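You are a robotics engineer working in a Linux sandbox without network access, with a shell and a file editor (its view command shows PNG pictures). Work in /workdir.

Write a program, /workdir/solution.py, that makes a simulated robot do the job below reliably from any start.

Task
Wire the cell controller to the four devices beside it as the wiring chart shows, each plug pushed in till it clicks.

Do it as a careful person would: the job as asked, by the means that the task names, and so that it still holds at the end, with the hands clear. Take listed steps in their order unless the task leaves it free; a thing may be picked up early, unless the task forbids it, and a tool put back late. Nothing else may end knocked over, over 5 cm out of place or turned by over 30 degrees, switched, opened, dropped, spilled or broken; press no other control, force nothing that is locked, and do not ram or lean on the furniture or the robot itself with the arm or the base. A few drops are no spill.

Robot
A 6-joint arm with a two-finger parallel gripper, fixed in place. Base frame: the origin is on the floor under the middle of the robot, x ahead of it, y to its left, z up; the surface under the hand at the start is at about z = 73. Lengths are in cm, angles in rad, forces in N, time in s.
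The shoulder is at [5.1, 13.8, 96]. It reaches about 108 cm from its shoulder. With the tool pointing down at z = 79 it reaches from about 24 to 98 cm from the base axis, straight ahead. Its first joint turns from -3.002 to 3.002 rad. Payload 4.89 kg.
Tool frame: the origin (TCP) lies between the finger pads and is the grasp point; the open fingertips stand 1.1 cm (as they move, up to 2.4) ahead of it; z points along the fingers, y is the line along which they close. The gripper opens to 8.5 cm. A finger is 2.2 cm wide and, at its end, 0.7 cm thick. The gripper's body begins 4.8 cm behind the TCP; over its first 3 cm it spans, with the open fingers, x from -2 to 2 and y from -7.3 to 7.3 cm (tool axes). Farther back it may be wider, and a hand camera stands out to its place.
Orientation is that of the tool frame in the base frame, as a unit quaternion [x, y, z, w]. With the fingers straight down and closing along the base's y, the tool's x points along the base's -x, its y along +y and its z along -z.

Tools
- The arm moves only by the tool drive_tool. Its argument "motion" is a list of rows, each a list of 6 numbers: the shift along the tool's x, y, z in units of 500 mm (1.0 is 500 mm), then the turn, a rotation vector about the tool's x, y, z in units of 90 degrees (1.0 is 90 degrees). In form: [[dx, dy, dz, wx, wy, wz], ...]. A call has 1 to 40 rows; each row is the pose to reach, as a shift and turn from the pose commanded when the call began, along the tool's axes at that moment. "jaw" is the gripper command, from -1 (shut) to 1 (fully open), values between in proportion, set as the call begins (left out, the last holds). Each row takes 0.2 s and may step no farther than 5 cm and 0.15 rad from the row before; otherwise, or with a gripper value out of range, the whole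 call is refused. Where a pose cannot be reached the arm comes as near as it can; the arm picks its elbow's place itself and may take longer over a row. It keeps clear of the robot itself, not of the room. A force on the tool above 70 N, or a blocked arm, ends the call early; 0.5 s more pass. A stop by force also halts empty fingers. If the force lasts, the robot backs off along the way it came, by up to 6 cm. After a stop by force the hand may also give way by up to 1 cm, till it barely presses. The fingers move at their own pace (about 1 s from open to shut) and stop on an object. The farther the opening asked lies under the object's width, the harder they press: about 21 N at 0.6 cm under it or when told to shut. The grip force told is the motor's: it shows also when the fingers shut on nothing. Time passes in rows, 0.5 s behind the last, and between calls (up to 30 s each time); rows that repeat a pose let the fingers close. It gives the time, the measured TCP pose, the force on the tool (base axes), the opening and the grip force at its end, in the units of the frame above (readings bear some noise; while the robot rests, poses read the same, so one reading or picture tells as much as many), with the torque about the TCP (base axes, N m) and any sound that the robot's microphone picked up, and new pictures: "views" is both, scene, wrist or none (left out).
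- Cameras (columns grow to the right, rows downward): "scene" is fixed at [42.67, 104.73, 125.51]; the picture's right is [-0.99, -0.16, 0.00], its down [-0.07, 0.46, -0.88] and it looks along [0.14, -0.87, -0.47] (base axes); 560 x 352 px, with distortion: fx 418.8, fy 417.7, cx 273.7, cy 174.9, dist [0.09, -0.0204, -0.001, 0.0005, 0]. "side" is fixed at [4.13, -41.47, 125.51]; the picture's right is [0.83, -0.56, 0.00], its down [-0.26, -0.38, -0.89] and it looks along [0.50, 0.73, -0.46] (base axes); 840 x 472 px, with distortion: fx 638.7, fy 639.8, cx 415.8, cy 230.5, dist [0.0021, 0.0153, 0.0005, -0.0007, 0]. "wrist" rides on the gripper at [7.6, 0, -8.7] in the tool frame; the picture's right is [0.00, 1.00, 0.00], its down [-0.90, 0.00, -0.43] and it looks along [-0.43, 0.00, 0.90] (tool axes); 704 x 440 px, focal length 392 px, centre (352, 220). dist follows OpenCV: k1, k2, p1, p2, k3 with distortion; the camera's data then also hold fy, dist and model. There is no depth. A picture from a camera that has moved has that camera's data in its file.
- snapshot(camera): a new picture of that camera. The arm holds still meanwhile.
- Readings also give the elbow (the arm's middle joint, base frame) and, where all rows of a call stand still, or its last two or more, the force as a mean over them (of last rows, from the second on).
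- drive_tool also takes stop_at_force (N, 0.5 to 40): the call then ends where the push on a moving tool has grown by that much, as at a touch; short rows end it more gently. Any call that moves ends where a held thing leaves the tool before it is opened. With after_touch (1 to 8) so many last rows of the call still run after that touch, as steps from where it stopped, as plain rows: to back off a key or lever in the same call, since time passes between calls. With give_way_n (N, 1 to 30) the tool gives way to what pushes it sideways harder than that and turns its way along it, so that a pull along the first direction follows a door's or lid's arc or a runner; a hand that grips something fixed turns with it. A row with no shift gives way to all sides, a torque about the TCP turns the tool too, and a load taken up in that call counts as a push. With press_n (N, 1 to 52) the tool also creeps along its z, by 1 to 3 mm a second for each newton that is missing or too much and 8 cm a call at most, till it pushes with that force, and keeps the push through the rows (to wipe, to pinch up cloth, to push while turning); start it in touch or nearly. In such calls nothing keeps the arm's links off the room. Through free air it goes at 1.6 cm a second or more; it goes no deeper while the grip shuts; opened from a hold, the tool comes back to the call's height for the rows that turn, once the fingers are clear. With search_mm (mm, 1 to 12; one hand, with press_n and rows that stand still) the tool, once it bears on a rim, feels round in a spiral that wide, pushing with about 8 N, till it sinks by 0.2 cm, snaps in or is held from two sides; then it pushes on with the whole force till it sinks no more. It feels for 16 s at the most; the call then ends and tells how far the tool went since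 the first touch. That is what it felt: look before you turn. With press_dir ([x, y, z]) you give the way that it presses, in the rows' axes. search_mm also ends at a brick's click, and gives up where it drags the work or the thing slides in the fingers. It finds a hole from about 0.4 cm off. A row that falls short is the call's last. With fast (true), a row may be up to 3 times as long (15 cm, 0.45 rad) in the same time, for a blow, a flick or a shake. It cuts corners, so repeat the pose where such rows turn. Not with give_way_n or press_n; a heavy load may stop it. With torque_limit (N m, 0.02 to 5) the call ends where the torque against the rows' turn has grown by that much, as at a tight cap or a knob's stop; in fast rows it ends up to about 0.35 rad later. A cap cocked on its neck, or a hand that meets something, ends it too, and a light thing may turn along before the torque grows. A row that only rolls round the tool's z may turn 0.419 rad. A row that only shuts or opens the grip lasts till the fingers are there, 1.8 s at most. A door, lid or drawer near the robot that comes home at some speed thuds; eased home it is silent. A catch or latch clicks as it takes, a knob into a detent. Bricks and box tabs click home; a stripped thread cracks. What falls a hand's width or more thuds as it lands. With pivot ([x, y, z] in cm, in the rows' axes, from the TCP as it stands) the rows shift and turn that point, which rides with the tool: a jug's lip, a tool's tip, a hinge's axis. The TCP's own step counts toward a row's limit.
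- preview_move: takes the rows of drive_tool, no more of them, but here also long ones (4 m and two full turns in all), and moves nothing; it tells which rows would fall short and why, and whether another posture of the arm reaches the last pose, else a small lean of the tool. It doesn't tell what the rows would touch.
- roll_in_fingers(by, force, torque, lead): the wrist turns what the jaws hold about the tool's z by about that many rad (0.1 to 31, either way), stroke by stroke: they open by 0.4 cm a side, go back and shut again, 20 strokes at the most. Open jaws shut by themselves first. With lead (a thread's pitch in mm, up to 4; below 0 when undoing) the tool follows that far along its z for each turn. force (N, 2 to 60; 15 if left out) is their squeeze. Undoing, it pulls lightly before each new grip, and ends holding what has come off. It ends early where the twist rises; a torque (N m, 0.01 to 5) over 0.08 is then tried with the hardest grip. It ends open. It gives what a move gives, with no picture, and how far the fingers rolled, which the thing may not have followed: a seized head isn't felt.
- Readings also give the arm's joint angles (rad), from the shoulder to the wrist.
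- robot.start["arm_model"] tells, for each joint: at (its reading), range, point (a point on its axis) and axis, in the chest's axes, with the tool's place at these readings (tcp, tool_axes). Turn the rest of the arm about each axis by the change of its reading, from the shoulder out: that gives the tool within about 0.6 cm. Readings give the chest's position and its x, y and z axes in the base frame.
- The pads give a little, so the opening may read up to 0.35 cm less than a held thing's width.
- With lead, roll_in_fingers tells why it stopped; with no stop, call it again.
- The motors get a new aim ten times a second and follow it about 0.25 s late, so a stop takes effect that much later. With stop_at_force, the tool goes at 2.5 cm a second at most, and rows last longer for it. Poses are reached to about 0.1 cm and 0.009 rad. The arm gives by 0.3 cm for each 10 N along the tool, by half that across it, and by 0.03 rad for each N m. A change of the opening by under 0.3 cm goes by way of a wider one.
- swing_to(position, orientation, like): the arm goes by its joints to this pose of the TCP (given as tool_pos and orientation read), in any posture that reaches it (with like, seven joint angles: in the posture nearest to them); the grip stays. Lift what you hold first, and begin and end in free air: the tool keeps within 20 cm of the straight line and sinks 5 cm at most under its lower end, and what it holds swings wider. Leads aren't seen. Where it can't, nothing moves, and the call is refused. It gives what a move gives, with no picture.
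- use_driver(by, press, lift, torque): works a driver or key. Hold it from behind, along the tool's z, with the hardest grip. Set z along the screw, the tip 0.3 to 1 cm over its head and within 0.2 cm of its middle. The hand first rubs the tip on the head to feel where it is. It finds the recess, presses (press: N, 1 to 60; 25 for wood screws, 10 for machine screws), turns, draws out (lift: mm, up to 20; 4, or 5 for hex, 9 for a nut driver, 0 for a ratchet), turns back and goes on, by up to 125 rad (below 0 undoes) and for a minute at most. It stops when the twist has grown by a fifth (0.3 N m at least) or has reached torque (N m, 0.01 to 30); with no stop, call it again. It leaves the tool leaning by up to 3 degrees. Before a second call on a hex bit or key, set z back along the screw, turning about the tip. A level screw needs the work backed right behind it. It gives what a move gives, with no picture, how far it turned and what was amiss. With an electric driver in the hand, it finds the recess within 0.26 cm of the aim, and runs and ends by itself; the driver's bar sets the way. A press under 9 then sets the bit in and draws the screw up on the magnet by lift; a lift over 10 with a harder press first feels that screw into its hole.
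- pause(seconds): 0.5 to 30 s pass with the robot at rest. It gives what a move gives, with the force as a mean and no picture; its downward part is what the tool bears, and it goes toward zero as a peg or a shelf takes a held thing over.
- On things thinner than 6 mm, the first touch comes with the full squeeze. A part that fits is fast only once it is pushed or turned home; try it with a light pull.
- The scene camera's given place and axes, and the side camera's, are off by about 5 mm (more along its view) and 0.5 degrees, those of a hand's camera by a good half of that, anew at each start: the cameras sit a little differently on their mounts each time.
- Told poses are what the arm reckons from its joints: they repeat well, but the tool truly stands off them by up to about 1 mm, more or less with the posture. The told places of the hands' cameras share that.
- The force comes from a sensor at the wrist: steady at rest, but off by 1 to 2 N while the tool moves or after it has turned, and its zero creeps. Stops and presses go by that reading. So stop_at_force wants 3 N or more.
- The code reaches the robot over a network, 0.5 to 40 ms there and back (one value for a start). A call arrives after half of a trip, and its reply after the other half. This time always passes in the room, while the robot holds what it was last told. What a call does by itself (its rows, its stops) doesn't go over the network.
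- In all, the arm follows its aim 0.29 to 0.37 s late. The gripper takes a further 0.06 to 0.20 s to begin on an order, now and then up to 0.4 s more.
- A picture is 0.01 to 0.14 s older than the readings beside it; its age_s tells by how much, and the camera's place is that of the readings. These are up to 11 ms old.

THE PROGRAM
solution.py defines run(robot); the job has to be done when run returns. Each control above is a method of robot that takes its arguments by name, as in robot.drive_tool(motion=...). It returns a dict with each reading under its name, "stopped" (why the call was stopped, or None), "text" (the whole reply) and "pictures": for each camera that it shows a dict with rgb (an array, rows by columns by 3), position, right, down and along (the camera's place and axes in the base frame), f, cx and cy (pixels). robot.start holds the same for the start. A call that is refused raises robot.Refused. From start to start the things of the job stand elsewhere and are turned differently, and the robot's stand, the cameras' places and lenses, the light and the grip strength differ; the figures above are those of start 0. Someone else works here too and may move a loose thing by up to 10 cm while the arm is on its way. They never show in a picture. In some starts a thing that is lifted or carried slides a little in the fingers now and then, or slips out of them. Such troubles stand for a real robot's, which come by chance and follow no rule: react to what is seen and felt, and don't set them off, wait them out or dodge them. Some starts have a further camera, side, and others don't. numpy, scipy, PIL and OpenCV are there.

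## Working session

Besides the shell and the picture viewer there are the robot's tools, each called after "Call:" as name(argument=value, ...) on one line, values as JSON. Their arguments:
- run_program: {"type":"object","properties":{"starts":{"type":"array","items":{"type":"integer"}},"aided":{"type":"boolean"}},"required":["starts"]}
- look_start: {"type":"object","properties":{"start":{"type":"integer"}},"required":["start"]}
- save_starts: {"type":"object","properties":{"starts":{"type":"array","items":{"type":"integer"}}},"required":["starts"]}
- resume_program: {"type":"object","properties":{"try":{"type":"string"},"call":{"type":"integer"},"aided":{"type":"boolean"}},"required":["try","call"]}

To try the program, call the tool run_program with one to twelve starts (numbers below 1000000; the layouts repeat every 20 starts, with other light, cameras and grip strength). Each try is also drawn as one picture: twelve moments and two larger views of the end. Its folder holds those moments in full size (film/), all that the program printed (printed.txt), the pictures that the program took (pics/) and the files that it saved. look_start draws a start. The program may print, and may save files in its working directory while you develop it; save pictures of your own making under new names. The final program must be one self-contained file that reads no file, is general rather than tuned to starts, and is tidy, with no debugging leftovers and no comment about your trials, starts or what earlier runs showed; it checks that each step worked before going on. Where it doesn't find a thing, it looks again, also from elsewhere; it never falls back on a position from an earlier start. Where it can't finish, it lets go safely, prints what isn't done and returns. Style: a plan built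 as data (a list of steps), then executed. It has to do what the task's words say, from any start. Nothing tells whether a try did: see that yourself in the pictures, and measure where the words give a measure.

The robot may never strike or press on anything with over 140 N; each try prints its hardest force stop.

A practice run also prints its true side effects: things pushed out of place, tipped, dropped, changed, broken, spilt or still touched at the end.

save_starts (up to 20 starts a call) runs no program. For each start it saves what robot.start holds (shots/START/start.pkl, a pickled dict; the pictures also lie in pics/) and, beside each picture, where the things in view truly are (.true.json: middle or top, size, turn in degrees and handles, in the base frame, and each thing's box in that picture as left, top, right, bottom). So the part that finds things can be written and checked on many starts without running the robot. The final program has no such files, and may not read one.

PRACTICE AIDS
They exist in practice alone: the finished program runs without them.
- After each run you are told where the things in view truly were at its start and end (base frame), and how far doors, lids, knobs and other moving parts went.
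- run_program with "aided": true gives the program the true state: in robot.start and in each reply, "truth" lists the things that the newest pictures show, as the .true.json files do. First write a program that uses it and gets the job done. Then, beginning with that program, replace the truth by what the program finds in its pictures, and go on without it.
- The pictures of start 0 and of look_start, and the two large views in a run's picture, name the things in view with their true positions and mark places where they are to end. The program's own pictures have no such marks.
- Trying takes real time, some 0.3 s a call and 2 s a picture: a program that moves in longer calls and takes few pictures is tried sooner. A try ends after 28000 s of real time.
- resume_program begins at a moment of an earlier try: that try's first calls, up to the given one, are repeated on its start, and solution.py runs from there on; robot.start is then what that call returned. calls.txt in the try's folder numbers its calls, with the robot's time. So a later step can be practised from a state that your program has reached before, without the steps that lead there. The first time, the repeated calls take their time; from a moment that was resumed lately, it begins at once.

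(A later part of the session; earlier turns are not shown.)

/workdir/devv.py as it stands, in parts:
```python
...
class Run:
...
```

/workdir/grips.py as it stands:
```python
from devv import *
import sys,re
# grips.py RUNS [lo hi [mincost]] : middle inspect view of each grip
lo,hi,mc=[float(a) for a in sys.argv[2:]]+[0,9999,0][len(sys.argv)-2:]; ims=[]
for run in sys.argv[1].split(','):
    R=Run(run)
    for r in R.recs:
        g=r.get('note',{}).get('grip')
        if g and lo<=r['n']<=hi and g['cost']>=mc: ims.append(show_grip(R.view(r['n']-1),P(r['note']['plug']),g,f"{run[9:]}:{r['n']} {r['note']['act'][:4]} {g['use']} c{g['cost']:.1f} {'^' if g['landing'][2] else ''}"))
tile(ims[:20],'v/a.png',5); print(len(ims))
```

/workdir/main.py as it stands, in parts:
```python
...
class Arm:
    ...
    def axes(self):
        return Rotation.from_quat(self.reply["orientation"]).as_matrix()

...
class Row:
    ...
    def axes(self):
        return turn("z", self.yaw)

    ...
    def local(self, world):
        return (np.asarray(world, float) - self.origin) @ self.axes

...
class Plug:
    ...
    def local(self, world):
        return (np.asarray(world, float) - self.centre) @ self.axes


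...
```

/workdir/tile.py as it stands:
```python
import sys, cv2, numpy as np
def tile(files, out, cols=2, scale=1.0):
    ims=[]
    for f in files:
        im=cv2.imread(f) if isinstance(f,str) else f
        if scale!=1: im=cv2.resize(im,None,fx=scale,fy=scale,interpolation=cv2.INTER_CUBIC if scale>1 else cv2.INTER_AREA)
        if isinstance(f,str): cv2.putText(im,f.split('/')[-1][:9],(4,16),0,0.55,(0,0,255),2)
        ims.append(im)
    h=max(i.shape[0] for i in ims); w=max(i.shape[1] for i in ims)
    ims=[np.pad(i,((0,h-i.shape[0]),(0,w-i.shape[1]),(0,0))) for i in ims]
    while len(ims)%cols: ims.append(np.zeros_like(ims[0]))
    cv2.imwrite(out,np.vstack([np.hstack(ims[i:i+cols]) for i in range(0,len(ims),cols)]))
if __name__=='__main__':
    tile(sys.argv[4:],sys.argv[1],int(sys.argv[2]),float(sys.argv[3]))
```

```bash
cd /workdir; python - <<'E'
from devv import *
R=Run('010_start55'); rs=[r for r in R.recs if 'tool_pos' in r]
for i,r in enumerate(rs):
    if r.get('stopped') and 'as much as' not in r['stopped']:
        for q in rs[i-6:i+3]:
            A=Rot.from_quat(q['orientation']).as_matrix()
            print(q['n'],q['tag'],R.row.local(q['tool_pos']).round(1),np.round(q['tool_pos']),(R.row.axes.T@A[:,2]).round(2),np.round(q['contact_force']),q['grip_width'],q['kw'].get('motion'),q.get('heard'),np.round(q['joint angles'],2) if 'joint angles' in q else '',str(q.get('stopped'))[:110])
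E
cut -c1-110 runs/010_start55/steps.txt | head -16
```

```text
73 orange inspect [-10.8   2.5  15. ] [51. 28. 88.] [-0.13  0.01 -0.99] [-2. -0.  1.] 8.48 11 None [0.28 0.3  0.   1.92 2.08 1.53 0.28] None
74 orange inspect [-17.7  -5.6  16.9] [44. 20. 90.] [ 0.23 -0.   -0.97] [0. 0. 0.] 8.48 5 None [ 0.19 -0.06  0.    2.4   2.57  1.62  0.19] None
75 orange inspect [-10.8 -13.6  15.1] [51. 12. 88.] [-0.13  0.   -0.99] [-2. -0.  1.] 8.48 5 None [-0.03  0.16  0.    2.08  2.11  1.57 -0.04] None
76 orange take [-13.2  -5.7   7.6] [48. 20. 81.] [ 0.22 -0.09 -0.97] [1. 0. 1.] 2.69 9 None [0.22 0.3  0.   2.35 2.85 1.71 0.59] None
77 orange take [-12.8  -5.9   6.2] [49. 20. 79.] [ 0.23 -0.09 -0.97] [1. 0. 1.] 2.69 1 None [0.22 0.34 0.   2.35 2.9  1.71 0.59] None
78 orange take [-12.   -6.2   2.8] [49. 19. 76.] [ 0.23 -0.09 -0.97] [1. 0. 1.] 2.69 5 None [0.2  0.46 0.   2.35 3.01 1.71 0.58] None
79 orange take [-11.5  -6.    3.8] [50. 19. 77.] [ 0.25 -0.09 -0.96] [-1.  0.  1.] 1.66 2 None [0.21 0.44 0.   2.34 3.02 1.71 0.58] stopped in row 2: the force on the tool passed its limit at 280 N (the readings are from after the stop); the 
80 orange carry [-11.5  -5.9   3.8] [50. 20. 77.] [ 0.25 -0.09 -0.96] [0. 0. 0.] 1.66 4 None [0.21 0.44 0.   2.34 3.01 1.71 0.58] stopped in row 1: the force on the tool changed by as much as was asked; the commanded pose now lies on the ro
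81 orange carry [-11.5  -5.9   3.9] [50. 20. 77.] [ 0.25 -0.09 -0.96] [ 0. -0. -0.] 1.66 1 None [0.21 0.44 0.   2.34 3.01 1.71 0.58] None
14 connect yellow SIGNAL -3.3,-17.3 -19 m0.99 wire a-0.3 t14 o2.7 L[0. 0. 0.] d0.0 c0.0 
36 connect yellow 7 -2.4,-13.4 4 m0.99 wire a-0.3 t14 o2.7 L[0. 0. 0.] d0.0 c0.0 
58 park black 5 -5.1,0.3 12 m0.98 wire a-0.3 t14 o2.7 L[0. 0. 0.] d0.0 c0.0 
75 connect orange 4 -10.8,-6.7 -22 m0.99 wire a-0.7 t14 o2.7 L[0. 0. 0.] d0.0 c2.2 pinned
81 ! the orange lead is caught
91 connect black VENT -5.4,-10.5 -30 m0.98 wire a-0.3 t14 o2.7 L[-2.8  0.   0. ] d4.3 c3.1 pinned
115 connect black 5 -5.6,-1.0 42 m0.98 wire a-0.3 t14 o2.7 L[0. 0. 0.] d0.0 c0.0 pinned
137 connect red POWER -2.2,11.0 -19 m0.99 wire a-0.3 t22 o2.7 L[0. 0. 0.] d2.0 c0.6 
160 connect red 3 -3.7,6.9 -24 m0.99 wire a-0.3 t14 o2.7 L[0. 0. 0.] d0.0 c0.0 
182 connect orange 4 -8.0,-5.3 22 m0.99 wire a-0.3 t14 o2.7 L[0. 0. 0.] d2.1 c0.7 pinned
191 ! the orange lead is caught
201 connect orange 4 -9.9,-6.1 21 m0.99 wire a-0.3 t14 o2.7 L[2.8 0.  0. ] d2.8 c2.7 pinned
211 ! the orange lead is caught
221 connect orange 4 -9.2,-5.8 20 m0.99 wire a0.0 t14 o2.7 L[ 2.1 -0.   0. ] d2.1 c2.6 pinned
231 ! the orange lead is caught
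241 connect blue DATA -6.4,21.9 4 m0.99 wire a-0.3 t14 o2.7 L[-0.  -0.4  1.3] d0.4 c2.8 pinned
```

```bash
cd /workdir && wc -l src/*.py && ls runs | tail -30
```

```text
   89 src/00_head.py
   72 src/10_view.py
  104 src/15_arm.py
   30 src/20_coarse.py
  180 src/25_row.py
  110 src/30_sight.py
  186 src/35_plugs.py
   84 src/40_clutter.py
  177 src/45_grips.py
   68 src/48_plan.py
  405 src/50_job.py
   11 src/90_run.py
 1516 total
006_start0
006_start1
006_start15
006_start4
007_start0
007_start9
008_start0
008_start1
008_start15
008_start19
008_start4
008_start9
009_start22
009_start23
009_start26
009_start27
009_start28
009_start30
009_start31
009_start35
010_start40
010_start41
010_start42
010_start43
010_start44
010_start46
010_start47
010_start48
010_start50
010_start55
```

```bash
cd /workdir && cat src/00_head.py src/10_view.py src/15_arm.py
```

```text
"""Wire the cell controller to the four devices beside it, as the wiring chart shows.

Lengths are in cm, angles in rad, forces in N. The row frame has its origin on the table under the
middle of the controller's face, x into the faces, y to the left and z up. A plug's frame has its
origin in the middle of the body and x toward the tip.
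"""
import copy
import functools
import itertools
from collections import Counter
from dataclasses import dataclass, field, replace

import cv2
import numpy as np
from scipy.ndimage import map_coordinates, maximum_filter
from scipy.optimize import least_squares
from scipy.spatial.transform import Rotation

# The wiring chart: lead, controller port, device, socket of that device.
CHART = [
    ("blue", "1", "code reader", "DATA"),
    ("green", "2", "shaker driver", "DATA"),
    ("red", "3", "shaker driver", "POWER"),
    ("orange", "4", "valve block", "POWER"),
    ("black", "5", "valve block", "VENT"),
    ("purple", "6", "valve block", "CLAMP"),
    ("yellow", "7", "door monitor", "SIGNAL"),
]

# The housings from left to right: width, depth, height, socket pitch, sockets from left to right.
HOUSINGS = {
    "code reader": (6.8, 7.0, 7.0, 0.0, {"DATA": "data"}),
    "shaker driver": (10.8, 7.0, 6.5, 4.4, {"POWER": "power", "DATA": "data"}),
    "controller": (25.6, 7.0, 8.0, 3.4, {"1": "data", "2": "data", "3": "power", "4": "power",
                                         "5": "signal", "6": "signal", "7": "signal"}),
    "valve block": (12.8, 7.0, 6.5, 3.8, {"POWER": "power", "CLAMP": "signal", "VENT": "signal"}),
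    "door monitor": (6.8, 7.0, 7.0, 0.0, {"SIGNAL": "signal"}),
}
TABLE_Z = 73.0          # first guess; the sockets give the real height
SOCKET_HEIGHT = 2.8
BEZEL_RADIUS = 0.9
HOLE = {"data": (0.63, 0.43), "power": (0.31, 0.31), "signal": (0.21, 0.21)}   # half sizes

BODY = np.array([1.4, 0.8, 0.7])        # half sizes of a plug's body
RELIEF = 0.9                            # length of the strain relief behind it
TIP = {"data": 1.3, "power": 0.9, "signal": 1.4}
KIND = {lead: HOUSINGS["controller"][4][port] for lead, port, _, _ in CHART}
LEADS = [lead for lead, *_ in CHART]
ENDS = {lead: (("controller", port), (device, name)) for lead, port, device, name in CHART}
LEAD_OF = {socket: lead for lead in LEADS for socket in ENDS[lead]}
OTHER_END = {a: b for pair in ENDS.values() for a, b in (pair, pair[::-1])}

UP = np.array([0.0, 0.0, 1.0])
deg = np.radians


class Trouble(Exception):
    """A step did not work."""


def turn(axis, angle):
    return Rotation.from_euler(axis, angle).as_matrix()


def rotation(vector):
    return Rotation.from_rotvec(vector).as_matrix()


def rotvec(matrix):
    return Rotation.from_matrix(matrix).as_rotvec()


def unit(v):
    return v / (np.linalg.norm(v, axis=-1, keepdims=True) + 1e-12)


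def wrap(angle):
    return (angle + np.pi) % (2 * np.pi) - np.pi


def heading(yaw):
    return np.array([np.cos(yaw), np.sin(yaw), 0.0])


def hand(yaw, tilt):
    """Tool axes with the fingers down and leaning toward the heading yaw; the camera trails."""
    return turn("z", yaw) @ turn("y", -tilt) @ np.diag([-1.0, 1.0, -1.0])


# ---------------------------------------------------------------- pictures

TABLE_RGB = np.array([105.0, 140.0, 138.0])
HUES = {"red": (-22, 14), "orange": (14, 42), "yellow": (42, 75), "green": (105, 155),
        "blue": (205, 245), "purple": (252, 300)}


class View:
    """One picture with its camera. `mount` corrects a told camera pose by a shift and a turn;
    `tool` is the position, axes and opening of the hand that carries the camera."""

    def __init__(self, picture, mount=None, tool=None):
        self.rgb = np.asarray(picture["rgb"])
        self.told_position = np.array(picture["position"], float)
        self.told_axes = Rotation.from_matrix(
            np.stack([picture[k] for k in ("right", "down", "along")], 1)).as_matrix()
        self.focal = np.array([picture["f"], picture.get("fy", picture["f"])], float)
        self.centre = np.array([picture["cx"], picture["cy"]], float)
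        self.dist = np.array(picture["dist"], float) if "dist" in picture else None
        self.tool = tool
        self.set_mount(np.zeros(6) if mount is None else mount)
        self._colours = None

    def set_mount(self, mount):
        self.position = self.told_position + self.told_axes @ mount[:3]
        self.axes = self.told_axes @ rotation(mount[3:])

    def depth(self, points):
        return (points - self.position) @ self.axes[:, 2]

    def project(self, points):
        """Pixels of points; the lens distortion of the fixed cameras is left out."""
        q = (np.asarray(points) - self.position) @ self.axes
        return q[..., :2] / np.maximum(q[..., 2:], 1e-3) * self.focal + self.centre

    def ray(self, pixel):
        xy = (np.asarray(pixel, float) - self.centre) / self.focal
        if self.dist is not None:
            xy = cv2.undistortPoints(xy.reshape(-1, 1, 2), np.eye(3), self.dist).reshape(xy.shape)
        return np.concatenate([xy, np.ones_like(xy[..., :1])], -1) @ self.axes.T

    def hit(self, pixel, point, normal=UP):
        """Where the rays through pixels meet a plane."""
        ray = self.ray(pixel)
        return self.position + ray * (((point - self.position) @ normal) / (ray @ normal))[..., None]

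    def sample(self, image, points, outside=0, method=cv2.INTER_LINEAR):
        uv = self.project(points).astype(np.float32)
        return cv2.remap(image, uv[..., 0], uv[..., 1], method, borderMode=cv2.BORDER_CONSTANT, borderValue=outside)

    def inside(self, points, margin=0):
        uv = self.project(points)
        size = np.array(self.rgb.shape[1::-1])
        return np.all((uv >= margin) & (uv <= size - 1 - margin), -1)

    def colours(self):
        """Masks of the table and of the leads' colours, with the table as the white balance."""
        if self._colours is None:
            rgb = cv2.GaussianBlur(self.rgb.astype(np.float32), (0, 0), 0.7)
            hue, sat, val = cv2.split(cv2.cvtColor(rgb, cv2.COLOR_RGB2HSV))
            teal = (hue > 145) & (hue < 203) & (sat > 0.12) & (sat < 0.5) & (val > 40)
            if teal.sum() > 500:
                gain = TABLE_RGB / np.median(rgb[teal], 0)
                rgb = rgb * (gain / gain.mean()).astype(np.float32) ** 0.7
                hue, sat, val = cv2.split(cv2.cvtColor(rgb, cv2.COLOR_RGB2HSV))
            vivid = (sat > 0.3) & (sat * val > 25)
            masks = {name: vivid & ((hue - low) % 360 < high - low) for name, (low, high) in HUES.items()}
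            masks["table"] = (hue > 155) & (hue < 203) & (sat > 0.12) & (sat < 0.55)
            self._colours = masks
        return self._colours


# ---------------------------------------------------------------- arm

CAMERA_IN_TOOL = np.array([7.6, 0.0, -8.7])
CAMERA_LEAN = np.arctan2(0.431, 0.902)
WIDE_OPEN = 8.5


class Arm:
    """Absolute moves on top of drive_tool, whose rows count from the commanded pose."""

    def __init__(self, robot):
        self.robot = robot
        self.reply = robot.start
        self.mount = np.zeros(6)
        self.heard = ""
        self.gripping = False
        self.aim, self.aim_axes = self.position, self.axes
        model = robot.start["arm_model"]
        point, axis = np.array(model["point"]), np.array(model["axis"])
        tcp, along = np.array(model["tcp"]), np.array(model["tool_axes"])[2]
        wrist = point[6] + along * ((point[5] - point[6]) @ along)
        self.shoulder = np.array(robot.start["chest position"]) + point[0]
        self.hand_length = np.linalg.norm(tcp - wrist)
        self.wrist_length = np.linalg.norm(wrist - point[5])
        self.side_step = (point[5] - point[0]) @ axis[1]
        self.arm_length = sum(np.linalg.norm(np.cross(point[b] - point[a], axis[1])) for a, b in ((1, 3), (3, 4)))

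    @property
    def position(self):
        return np.array(self.reply["tool_pos"], float)

    @property
    def axes(self):
        return Rotation.from_quat(self.reply["orientation"]).as_matrix()

    @property
    def force(self):
        return np.array(self.reply.get("mean force", self.reply["contact_force"]), float)

    @property
    def opening(self):
        return self.reply["grip_width"]

    def reaches(self, position, axes):
        """Whether the pose leaves the elbow bent and the wrist clear of the robot's foot."""
        wrist = position - self.hand_length * axes[:, 2] - self.shoulder
        out = np.hypot(*wrist[:2])
        if out < self.side_step + 12:
            return False
        across = heading(np.arctan2(wrist[1], wrist[0]) - np.arcsin(self.side_step / out) + np.pi / 2)
        forearm_end = wrist - self.side_step * across - self.wrist_length * unit(np.cross(axes[:, 2], across))
        return np.linalg.norm(forearm_end) < self.arm_length - 1.3

    def move(self, *poses, step=4.0, rest=0, opening=None, **options):
        """Straight lines through poses (position, axes), `rest` rows of standing still at the end."""
        path, (p0, r0) = [], (self.aim, self.aim_axes)
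        for p1, r1 in poses:
            swing = rotvec(r0.T @ r1)
            count = int(max(np.linalg.norm(p1 - p0) / step, np.linalg.norm(swing) / min(0.13, 0.06 * step))) + 1
            path += [(p0 + (p1 - p0) * k / count, r0 @ rotation(swing * k / count)) for k in range(1, count + 1)]
            p0, r0 = p1, r1
        path += [(p0, r0)] * (rest if path else max(rest, 1))
        if opening is not None:
            self.gripping = opening == 0
            options["jaw"] = float(np.clip(2 * opening / WIDE_OPEN - 1, -1, 1))
        views = options.pop("views", "none")
        while path:
            part, path = path[:40], path[40:]
            rows = [[*(self.aim_axes.T @ (p - self.aim) / 50), *(rotvec(self.aim_axes.T @ r) / (np.pi / 2))]
                    for p, r in part]
            self.reply = self.robot.drive_tool(motion=[[float(v) for v in row] for row in rows],
                                               views="none" if path else views, **options)
            self.aim, self.aim_axes = part[-1]
            self.heard += f" {self.reply.get('heard') or ''}"
            if self.reply["stopped"]:
                self.aim, self.aim_axes = self.position, self.axes
                return False
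        if rest >= 2 and np.linalg.norm(self.force) < 3.5:
            self.aim, self.aim_axes = self.position, self.axes
        return True

    def shift(self, by, **options):
        return self.move((self.aim + by, self.aim_axes), **options)

    def look(self, *poses, **options):
        """Goes through the poses, comes to rest and gives the wrist camera's view."""
        self.move(*poses, rest=2, views="wrist", **options)
        if "wrist" not in self.reply.get("pictures", {}):
            self.reply = {**self.reply, "pictures": self.robot.snapshot(camera="wrist")["pictures"]}
        return View(self.reply["pictures"]["wrist"], self.mount, (self.position, self.axes, self.opening))

    def viewpoint(self, target, yaw, tilt, distance, lean=0.0):
        """The pose whose camera sees the target from that distance, `lean` above the picture's middle.
        The hand is tilted further where the arm would not reach."""
        while True:
            axes = hand(yaw, tilt)
            angle = tilt + CAMERA_LEAN - lean
            sight = np.sin(angle) * heading(yaw) - np.cos(angle) * UP
            position = target - distance * sight - axes @ CAMERA_IN_TOOL
            if self.reaches(position, axes) or tilt > deg(40):
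                return position, axes
            tilt += deg(2)
```

```bash
cd /workdir && cat src/50_job.py src/90_run.py
```

```text
# ---------------------------------------------------------------- the job

CARRY_HEIGHT = 6.0      # of a held plug, over the seated ones
MOST_TRIES = 10         # for one plug


class Job:
    def __init__(self, robot):
        self.robot, self.arm = robot, Arm(robot)
        self.row = None
        self.seated = set()         # sockets with their plug in
        self.loose = {}             # socket -> the loose plug that is to go there
        self.overview = []          # the views that those plugs were found in
        self.held = None            # the plug in the fingers, in the tool frame
        self.spot = None            # where that plug can be laid down
        self.pinned = False         # whether a cable lies across that plug's own
        self.checked = False        # whether the seated plugs were seen since the last move
        self.searches = 0
        self.tries, self.parkings = Counter(), Counter()
        self.past_grips = []

    # ---- finding the housings

    def survey(self):
        """Finds the sockets, and with them the wrist camera's true place."""
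        tried = []
        for _, valve, yaw in self.row_guesses():
            if all(np.linalg.norm(valve - other) > 4 for other in tried):
                tried.append(valve)
                if self.measure_row(valve, yaw):
                    return
        raise Trouble("the controller and the devices were not found")

    def row_guesses(self):
        arm = self.arm
        views = [View(picture) for picture in self.robot.start["pictures"].values()]
        yield from sorted((guess for view in views for guess in guess_rows(view)), key=lambda g: -g[0])[:2]
        for bearing in deg([0, -30, 30, 60, -60]):
            pose = arm.viewpoint(65 * heading(bearing) + TABLE_Z * UP, bearing, deg(15), 58)
            yield from guess_rows(arm.look(*self.overhead(pose), opening=WIDE_OPEN))[:1]

    def measure_row(self, valve, yaw):
        arm, views, spots = self.arm, [], []
        for along in (8, 42, 25):
            middle = valve + along * heading(yaw + np.pi / 2) + SOCKET_HEIGHT * UP
            views.append(arm.look(*self.overhead(arm.viewpoint(middle, yaw, deg(20), 38)), opening=WIDE_OPEN))
            spots += spot_sockets(views[-1], middle, yaw)
            row = match_row(spots, valve, yaw)
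            if row is not None:
                break
        else:
            return False
        left, right = row.offsets["code reader"] - 5, row.offsets["door monitor"] + 5
        for y, swing, tilt, distance in ((left, 25, 28, 22), (14, -20, 10, 22), (0, 0, 32, 20),
                                         (-14, 25, 10, 22), (right, -25, 28, 22)):
            target = row.world([0, y, SOCKET_HEIGHT])
            views.append(arm.look(arm.viewpoint(target, row.yaw + deg(swing), deg(tilt), distance)))
        row, mount, sightings = adjust_row(row, views, 0.8)
        if min(sightings.values()) == 0 or sum(sightings.values()) < 20:
            return False
        self.row, arm.mount = row, mount
        return True

    def overhead(self, pose):
        """A way to a pose that rises first and sinks last."""
        top = max(pose[0][2], self.arm.aim[2])
        return [(np.r_[self.arm.aim[:2], top], self.arm.aim_axes), (np.r_[pose[0][:2], top], pose[1]), pose]

    # ---- finding the plugs

    def seat(self, socket, gap=0.0):
        """The plug as it sits in a socket, or stands off from that by a gap."""
        return Plug(LEAD_OF[socket], self.row.socket(*socket) - (BODY[0] + gap) * heading(self.row.yaw), self.row.axes)

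    def open_ends(self, lead):
        """The lead's empty sockets, from right to left."""
        return sorted(set(ENDS[lead]) - self.seated, key=lambda s: self.row.local(self.row.socket(*s))[1])

    def see(self, *poses, **options):
        view = self.arm.look(*poses, **options)
        view.labels = label_pixels(view, self.row)
        return view

    def see_from_above(self, x, y, tilt, distance):
        """A view of a place in the row frame, taken from over the table in front of the housings."""
        arm, row = self.arm, self.row
        target = row.world([np.clip(x, -27, -5), np.clip(y, -50, 42), 0])
        rise = row.origin[2] + 12.5 - arm.aim[2]
        first = [(arm.aim + rise * UP, arm.aim_axes)] if rise > 0 else []
        return self.see(*first, arm.viewpoint(target, row.yaw, deg(tilt), distance, deg(10)), opening=WIDE_OPEN)

    def sweep(self, x, ys, tilt, distance):
        ys = sorted(ys, reverse=bool(self.row.local(self.arm.aim)[1] > np.mean(ys)))
        return [self.see_from_above(x, y, tilt, distance) for y in ys]

    def loose_only(self, views, lead):
        return without(views, lead, solids_of(self.seat(s) for s in ENDS[lead] if s in self.seated))

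    def scan(self):
        """Finds the loose plugs: around their last places, and over the whole table if one is missing."""
        places = np.array([self.row.local(plug.centre) for socket, plug in self.loose.items() if socket not in self.seated])
        stations = (-33, -11, 11, 33)
        near = [y for y in stations if len(places) and np.abs(places[:, 1] - y).min() < 21]
        self.overview = []
        for x, ys in ((-14, near), (-14, set(stations) - set(near)), (-25, stations)):
            if ys:
                self.overview += self.sweep(x, list(ys), 0, 36)
                if self.map_plugs():
                    return

    def search(self):
        """Looks for missing plugs from other places."""
        self.searches += 1
        self.overview = [view for x in (-8, -22) for view in self.sweep(x, (-48, -32, -16, 0, 16, 32, 42), 12 * self.searches - 18, 28)]
        self.map_plugs()

    def map_plugs(self):
        """Gives each lead's left plug its left socket, so that the cable doesn't cross itself.
        Tells whether all were found."""
        self.loose = {}
        for lead in LEADS:
            ends = self.open_ends(lead)
            plugs = sketch_plugs(self.loose_only(self.overview, lead), self.row, lead)[:len(ends)] if ends else []
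            self.loose.update(zip(ends, sorted(plugs, key=lambda plug: self.row.local(plug.centre)[1])))
        return len(self.loose) + len(self.seated) == len(LEAD_OF)

    def inspect(self, socket):
        """The socket's loose plug and the plugs around it, measured in three close views."""
        rough, row = self.loose[socket], self.row
        x, y, _ = row.local(rough.world([-3.5, 0, 0]))
        views = [self.see_from_above(x, y + aside, tilt, distance)
                 for aside, tilt, distance in ((8, -8, 25), (0, 14, 27), (-8, -8, 25))]

        def distance(plug):
            return np.linalg.norm(plug.centre - rough.centre)

        leads = {plug.lead for plug in self.loose.values() if distance(plug) < 7}
        plugs = [plug for lead in leads
                 for plug in find_plugs(self.loose_only(views, lead), row, lead, len(self.open_ends(lead)))]
        own = min((plug for plug in plugs if plug.lead == rough.lead), key=distance, default=None)
        if own is None or distance(own) > 3:
            raise Trouble(f"the {rough.lead} plug is not where it was")
        return own, [plug for plug in plugs if plug is not own], views

    # ---- planning

    def make_plan(self):
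        """The steps that are left, going by the last look. A lead that is begun is finished first,
        one that keeps failing goes last."""
        row = self.row
        loose = {socket: plug for socket, plug in self.loose.items()
                 if socket not in self.seated and self.tries[socket] < MOST_TRIES}

        def rank(lead):
            return max(self.tries[s] for s in ENDS[lead] if s in loose) // 4, len(self.open_ends(lead))

        plan, done = [], set(self.seated)
        for lead in sorted(order_leads(row, loose, burdens(self.overview, row, loose.values())), key=rank):
            for socket in order_ends(row, loose, lead):
                done.add(socket)
                plan += [Step("park", other) for other, plug in loose.items()
                         if other not in done and self.parkings[other] < 2 and harm(row, stub(row, socket), plug.centre) > 1.4]
                plan.append(Step("connect", socket))
        if not self.checked:
            plan.insert(0 if "pop" in self.arm.heard else len(plan), Step("check"))
        if set(LEAD_OF) - self.seated - set(self.loose) and self.searches < 3:
            plan.append(Step("search"))
        return plan

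    # ---- taking hold

    def least_tilt(self, socket):
        """The tilt with which the arm reaches the socket."""
        for tilt in np.arange(TILT, deg(39), deg(2)):
            axes = hand(self.row.yaw, tilt)
            if all(self.arm.reaches(self.seat(socket).centre + rise * UP - fingertip(0) * axes[:, 2], axes) for rise in (0, 4)):
                break
        return tilt

    def choose_grip(self, socket, plug, neighbours, views):
        row, seated = self.row, [self.seat(s) for s in self.seated]
        cable, clear = trace_cable(plug, views, row)
        cables = find_cables(views + self.overview, row, plug, cable, neighbours + seated)

        def fits(grip):
            return (all(self.arm.reaches(*grip.pose(back=back)) for back in (0, 5, 10))
                    and hand_fits(row, seated, *grip.pose(), grip.opening))

        finder = GripFinder(row, plug, cables, neighbours + seated, fits)
        grip = finder.best(self.least_tilt(socket), cable, clear, self.past_grips)
        if grip is None:
            raise Trouble(f"the {plug.lead} plug lies where the fingers can't get at it")
        paths = [(arch(row, lead), 0.7) for lead in LEADS if lead != plug.lead and self.open_ends(lead)]
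        paths += [(stub(row, OTHER_END[socket]), 0.7)]
        self.spot, self.pinned = free_spot(finder, plug.centre + grip.draw, paths), finder.pinned()
        return grip

    def take(self, socket):
        """Shuts the fingers on the socket's loose plug, or on its cable if they can't get at the plug,
        and draws it free. Gives the grip."""
        self.checked = False
        plug, neighbours, views = self.inspect(socket)
        lead = plug.lead

        def own(pictures):
            return without(self.loose_only(pictures, lead), lead, solids_of(n for n in neighbours if n.lead == lead))

        plug = settle_plug(plug, own(views), self.row)
        grip = self.choose_grip(socket, plug, neighbours, views)
        view = self.see(grip.pose(grip.landing, 10), grip.pose(grip.landing, 5), opening=max(grip.opening, 2.7))
        if grip.use == "pull":
            across = grip.tip + np.linspace(-0.8, 0.8, 17)[:, None] * grip.axes[:, 1]
            there = np.any(view.sample(view.labels, across[None], UNKNOWN, cv2.INTER_NEAREST) == LEADS.index(lead))
        else:
            there = not plug_has_left(plug, view)
            closer = settle_plug(plug, own(views + [view]), self.row)
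            grip = replace(grip, tip=grip.tip + (closer.centre - plug.centre), yaw=grip.yaw + wrap(closer.yaw - plug.yaw))
            plug = closer
        if not there:
            raise Trouble(f"the {lead} plug has moved")
        self.past_grips.append(grip)
        self.shut_on(plug, grip)
        if grip.draw.any():
            self.arm.shift(grip.draw + 0.2 * UP, step=0.7, stop_at_force=5)
        return grip

    def reach(self, pose, force, lead):
        self.arm.move(pose, step=1, stop_at_force=force, rest=1)
        if np.linalg.norm(self.arm.position - pose[0]) > 0.45:
            raise Trouble(f"the fingers met something at the {lead} plug")

    def shut_on(self, plug, grip):
        arm = self.arm
        arm.move(grip.pose(grip.landing, 3.5), step=2, opening=grip.first_opening, rest=3 * (grip.first_opening == 0))
        self.reach(grip.pose(grip.landing), 6, plug.lead)
        if grip.landing[:2].any():
            self.reach(grip.pose(grip.landing * UP), 7, plug.lead)
        if grip.landing[2] > 0:
            arm.move(opening=grip.opening, rest=3)
            self.reach(grip.pose(), 6, plug.lead)
        arm.move(opening=0, rest=2)
        low, high = {"wire": (1.3, 1.72), "shift": (0.2, 1.72), "pull": (0.08, 0.7)}[grip.use]
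        if not low < arm.opening < high:
            raise Trouble(f"the fingers shut to {arm.opening:.2f} cm at the {plug.lead} plug")
        if grip.use != "pull":
            forward = unit(arm.axes.T @ plug.axes[:, 0] * [1, 0, 1])
            across = np.array([0, np.sign(np.cos(plug.yaw - grip.yaw)), 0])
            self.held = Plug(plug.lead, arm.axes.T @ (plug.centre - arm.position) * [1, 0, 1],
                             np.stack([forward, across, np.cross(forward, across)], 1))

    def in_hand(self):
        """The held plug in the base frame."""
        return Plug(self.held.lead, self.arm.position + self.arm.axes @ self.held.centre, self.arm.axes @ self.held.axes)

    def holding(self, centre, axes):
        """The tool's pose that puts the held plug there."""
        tool = axes @ self.held.axes.T
        return centre - tool @ self.held.centre, tool

    def carry(self, x, y, axes):
        """Lifts the held plug and brings it over a place in the row frame. From under a cable it goes forward
        first. If the lead is caught, the plug goes back the way it came, to be laid down there."""
        arm, row, plug = self.arm, self.row, self.in_hand()
        width, here = arm.opening, row.local(plug.centre)
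        way = [(here, plug.axes)]
        if self.pinned:
            ahead = row.local(plug.world([np.clip(-6 - here[0], 0, 4), 0, 0]))
            way = [(ahead, plug.axes), ([min(x, -6), ahead[1]], axes)]
        elif here[0] > -6:
            way.append(([-6, here[1]], plug.axes))
        trail = [(arm.aim, arm.aim_axes)]
        for place, turned in way + [([x, y], axes)]:
            pose = self.holding(row.world([*place[:2], CARRY_HEIGHT]), turned)
            if not arm.move(pose, step=2, stop_at_force=6) or np.linalg.norm(arm.force) > 8:
                arm.move(*trail[::-1], step=1, stop_at_force=10)
                self.spot = None
                raise Trouble(f"the {plug.lead} lead is caught")
            trail.append(pose)
        if arm.opening < min(width - 0.25, 1.2):
            self.held = None
            raise Trouble(f"the {plug.lead} plug slipped out")

    def lay_down(self):
        """Lays the held plug on its spot, pointing toward the faces as far as the wrist allows."""
        arm, row, plug = self.arm, self.row, self.in_hand()
        yaw, hand_yaw = wrap(plug.yaw - row.yaw), wrap(np.arctan2(-arm.axes[0, 1], arm.axes[1, 1]) - row.yaw)
        swing = np.clip(np.clip(yaw, -deg(40), deg(40)) - yaw, -deg(80) - hand_yaw, deg(80) - hand_yaw)
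        self.pinned = False
        if self.spot is not None:
            self.carry(*row.local(self.spot)[:2], turn("z", swing) @ plug.axes)
        arm.shift((BODY[2] + 0.05 - row.local(self.in_hand().centre)[2]) * UP, step=1, stop_at_force=4)

    def let_go(self):
        """Lays down what is held, opens the fingers and lifts them clear, giving way to a cable that clings."""
        arm = self.arm
        if self.held is not None and arm.opening > 0.15:
            try:
                self.lay_down()
            except Trouble as trouble:
                print(trouble)
        self.held = None
        if arm.gripping:
            arm.move(opening=arm.opening + 0.9, rest=2)
        for _ in range(6):
            start, rise = arm.aim, 10 - self.row.local(arm.aim)[2]
            if rise < 0.5 or arm.shift(rise / arm.aim_axes[2, 2] * arm.aim_axes[:, 2], step=1.5, stop_at_force=4):
                return
            away = unit(arm.force * [1, 1, 0])
            arm.shift(0.7 * unit(start - arm.aim) + 1.5 * away, step=1, stop_at_force=5)

    # ---- plugging in

    def gap(self):
        """How far the held plug's body stands off the faces."""
        return -self.row.local(self.in_hand().centre)[0] - BODY[0]

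    def before(self, socket, gap, rise=0.0):
        """The tool's pose that holds the plug in line with the socket, its tip that far from the face."""
        return self.holding(self.seat(socket, TIP[KIND[self.held.lead]] + gap).centre + rise * UP, self.row.axes)

    def enter(self, socket, feel):
        """Sets the held plug's tip into the socket, straight or feeling for the hole. Tells whether it went in."""
        arm = self.arm
        arm.move(self.before(socket, 0.5), step=0.5, rest=2)
        if feel:
            arm.move(self.before(socket, 0.15), step=0.4, rest=1)
            arm.move(rest=3, press_n=13, press_dir=[float(v) for v in arm.aim_axes.T @ heading(self.row.yaw)], search_mm=6)
            arm.aim, arm.aim_axes = arm.position, arm.axes
        else:
            arm.move(self.before(socket, -0.55), step=0.3, rest=2)
        return self.gap() < TIP[KIND[self.held.lead]] - 0.22 or "snap" in arm.heard

    def push_home(self):
        """Pushes the held plug on till it clicks, then takes the load off. Tells whether it clicked."""
        arm, forward = self.arm, heading(self.row.yaw)
        for _ in range(7):
            if "snap" in arm.heard or -arm.force @ forward > 26:
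                break
            arm.shift(max(0.25, (arm.position - arm.aim) @ forward + self.gap() + 0.35) * forward, step=0.3, rest=1)
        if "snap" in arm.heard:
            arm.shift(0.15 * forward, rest=1)
        arm.move((arm.position, arm.axes), step=0.4)
        return "snap" in arm.heard

    def back_out(self):
        self.arm.shift(-max(4 - self.gap(), 0) * heading(self.row.yaw), step=0.7)

    # ---- the steps

    def park(self, socket):
        """Moves a loose plug out of the way of cables that go in before it."""
        self.parkings[socket] += 1
        self.take(socket)

    def connect(self, socket):
        self.tries[socket] += 1
        if self.take(socket).use != "wire":
            return
        arm, row, lead = self.arm, self.row, self.held.lead
        self.carry(-6.5 if self.pinned else -8, row.local(row.socket(*socket))[1], row.axes)
        arm.move(self.before(socket, 1.3, CARRY_HEIGHT - SOCKET_HEIGHT), self.before(socket, 1.3), step=2)
        arm.heard = arm.heard.replace("snap", "")
        if not any(self.enter(socket, feel) and self.push_home() for feel in (False, True)):
            self.back_out()
            raise Trouble(f"the {lead} plug did not click into {' '.join(socket)}")
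        self.seated.add(socket)
        self.held = None

    def check(self):
        """Looks at every seated plug, and pushes home one that stands off."""
        self.checked, self.arm.heard = True, ""
        views = self.sweep(-5, (-28, -9, 9, 28), -8, 26)
        for socket in sorted(self.seated):
            plug = max((fit_plug(self.seat(socket, gap), views, (0.3, 0, 0, 0, 0.02, 0.03)) for gap in (0, 0.7)),
                       key=lambda p: p.match)
            gap = -self.row.local(plug.centre)[0] - BODY[0]
            if plug.match < 0.6:
                print(f"the {plug.lead} plug has come out of {' '.join(socket)}")
                self.seated.remove(socket)
            elif gap > 0.25 and self.tries[socket] < MOST_TRIES:
                self.reseat(socket, plug)

    def reseat(self, socket, plug):
        self.tries[socket] += 2
        self.checked = False
        tilt = self.least_tilt(socket)
        grip = Grip("wire", plug.world([-0.3, 0, FINGER_HALF_WIDTH * np.sin(tilt) - 0.5]), self.row.yaw, tilt, 2.5)
        self.arm.move(grip.pose(back=10), opening=grip.opening)
        self.shut_on(plug, grip)
        self.arm.heard = ""
        self.push_home()
        self.held = None
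        self.let_go()

    def execute(self, step):
        """Does a step, frees the hand whatever came of it, and looks at what is left."""
        try:
            getattr(self, step.action)(*([step.socket] if step.socket else []))
        except Trouble as trouble:
            print(trouble)
        self.let_go()
        if step.action != "search" and len(self.seated) < len(LEAD_OF):
            self.scan()


def run(robot):
    job = Job(robot)
    try:
        job.survey()
        job.scan()
        while plan := job.make_plan():
            job.execute(plan[0])
    except Trouble as trouble:
        print(trouble)
    for socket in sorted(set(LEAD_OF) - job.seated):
        print(f"not done: the {LEAD_OF[socket]} lead in {' '.join(socket)}")
```

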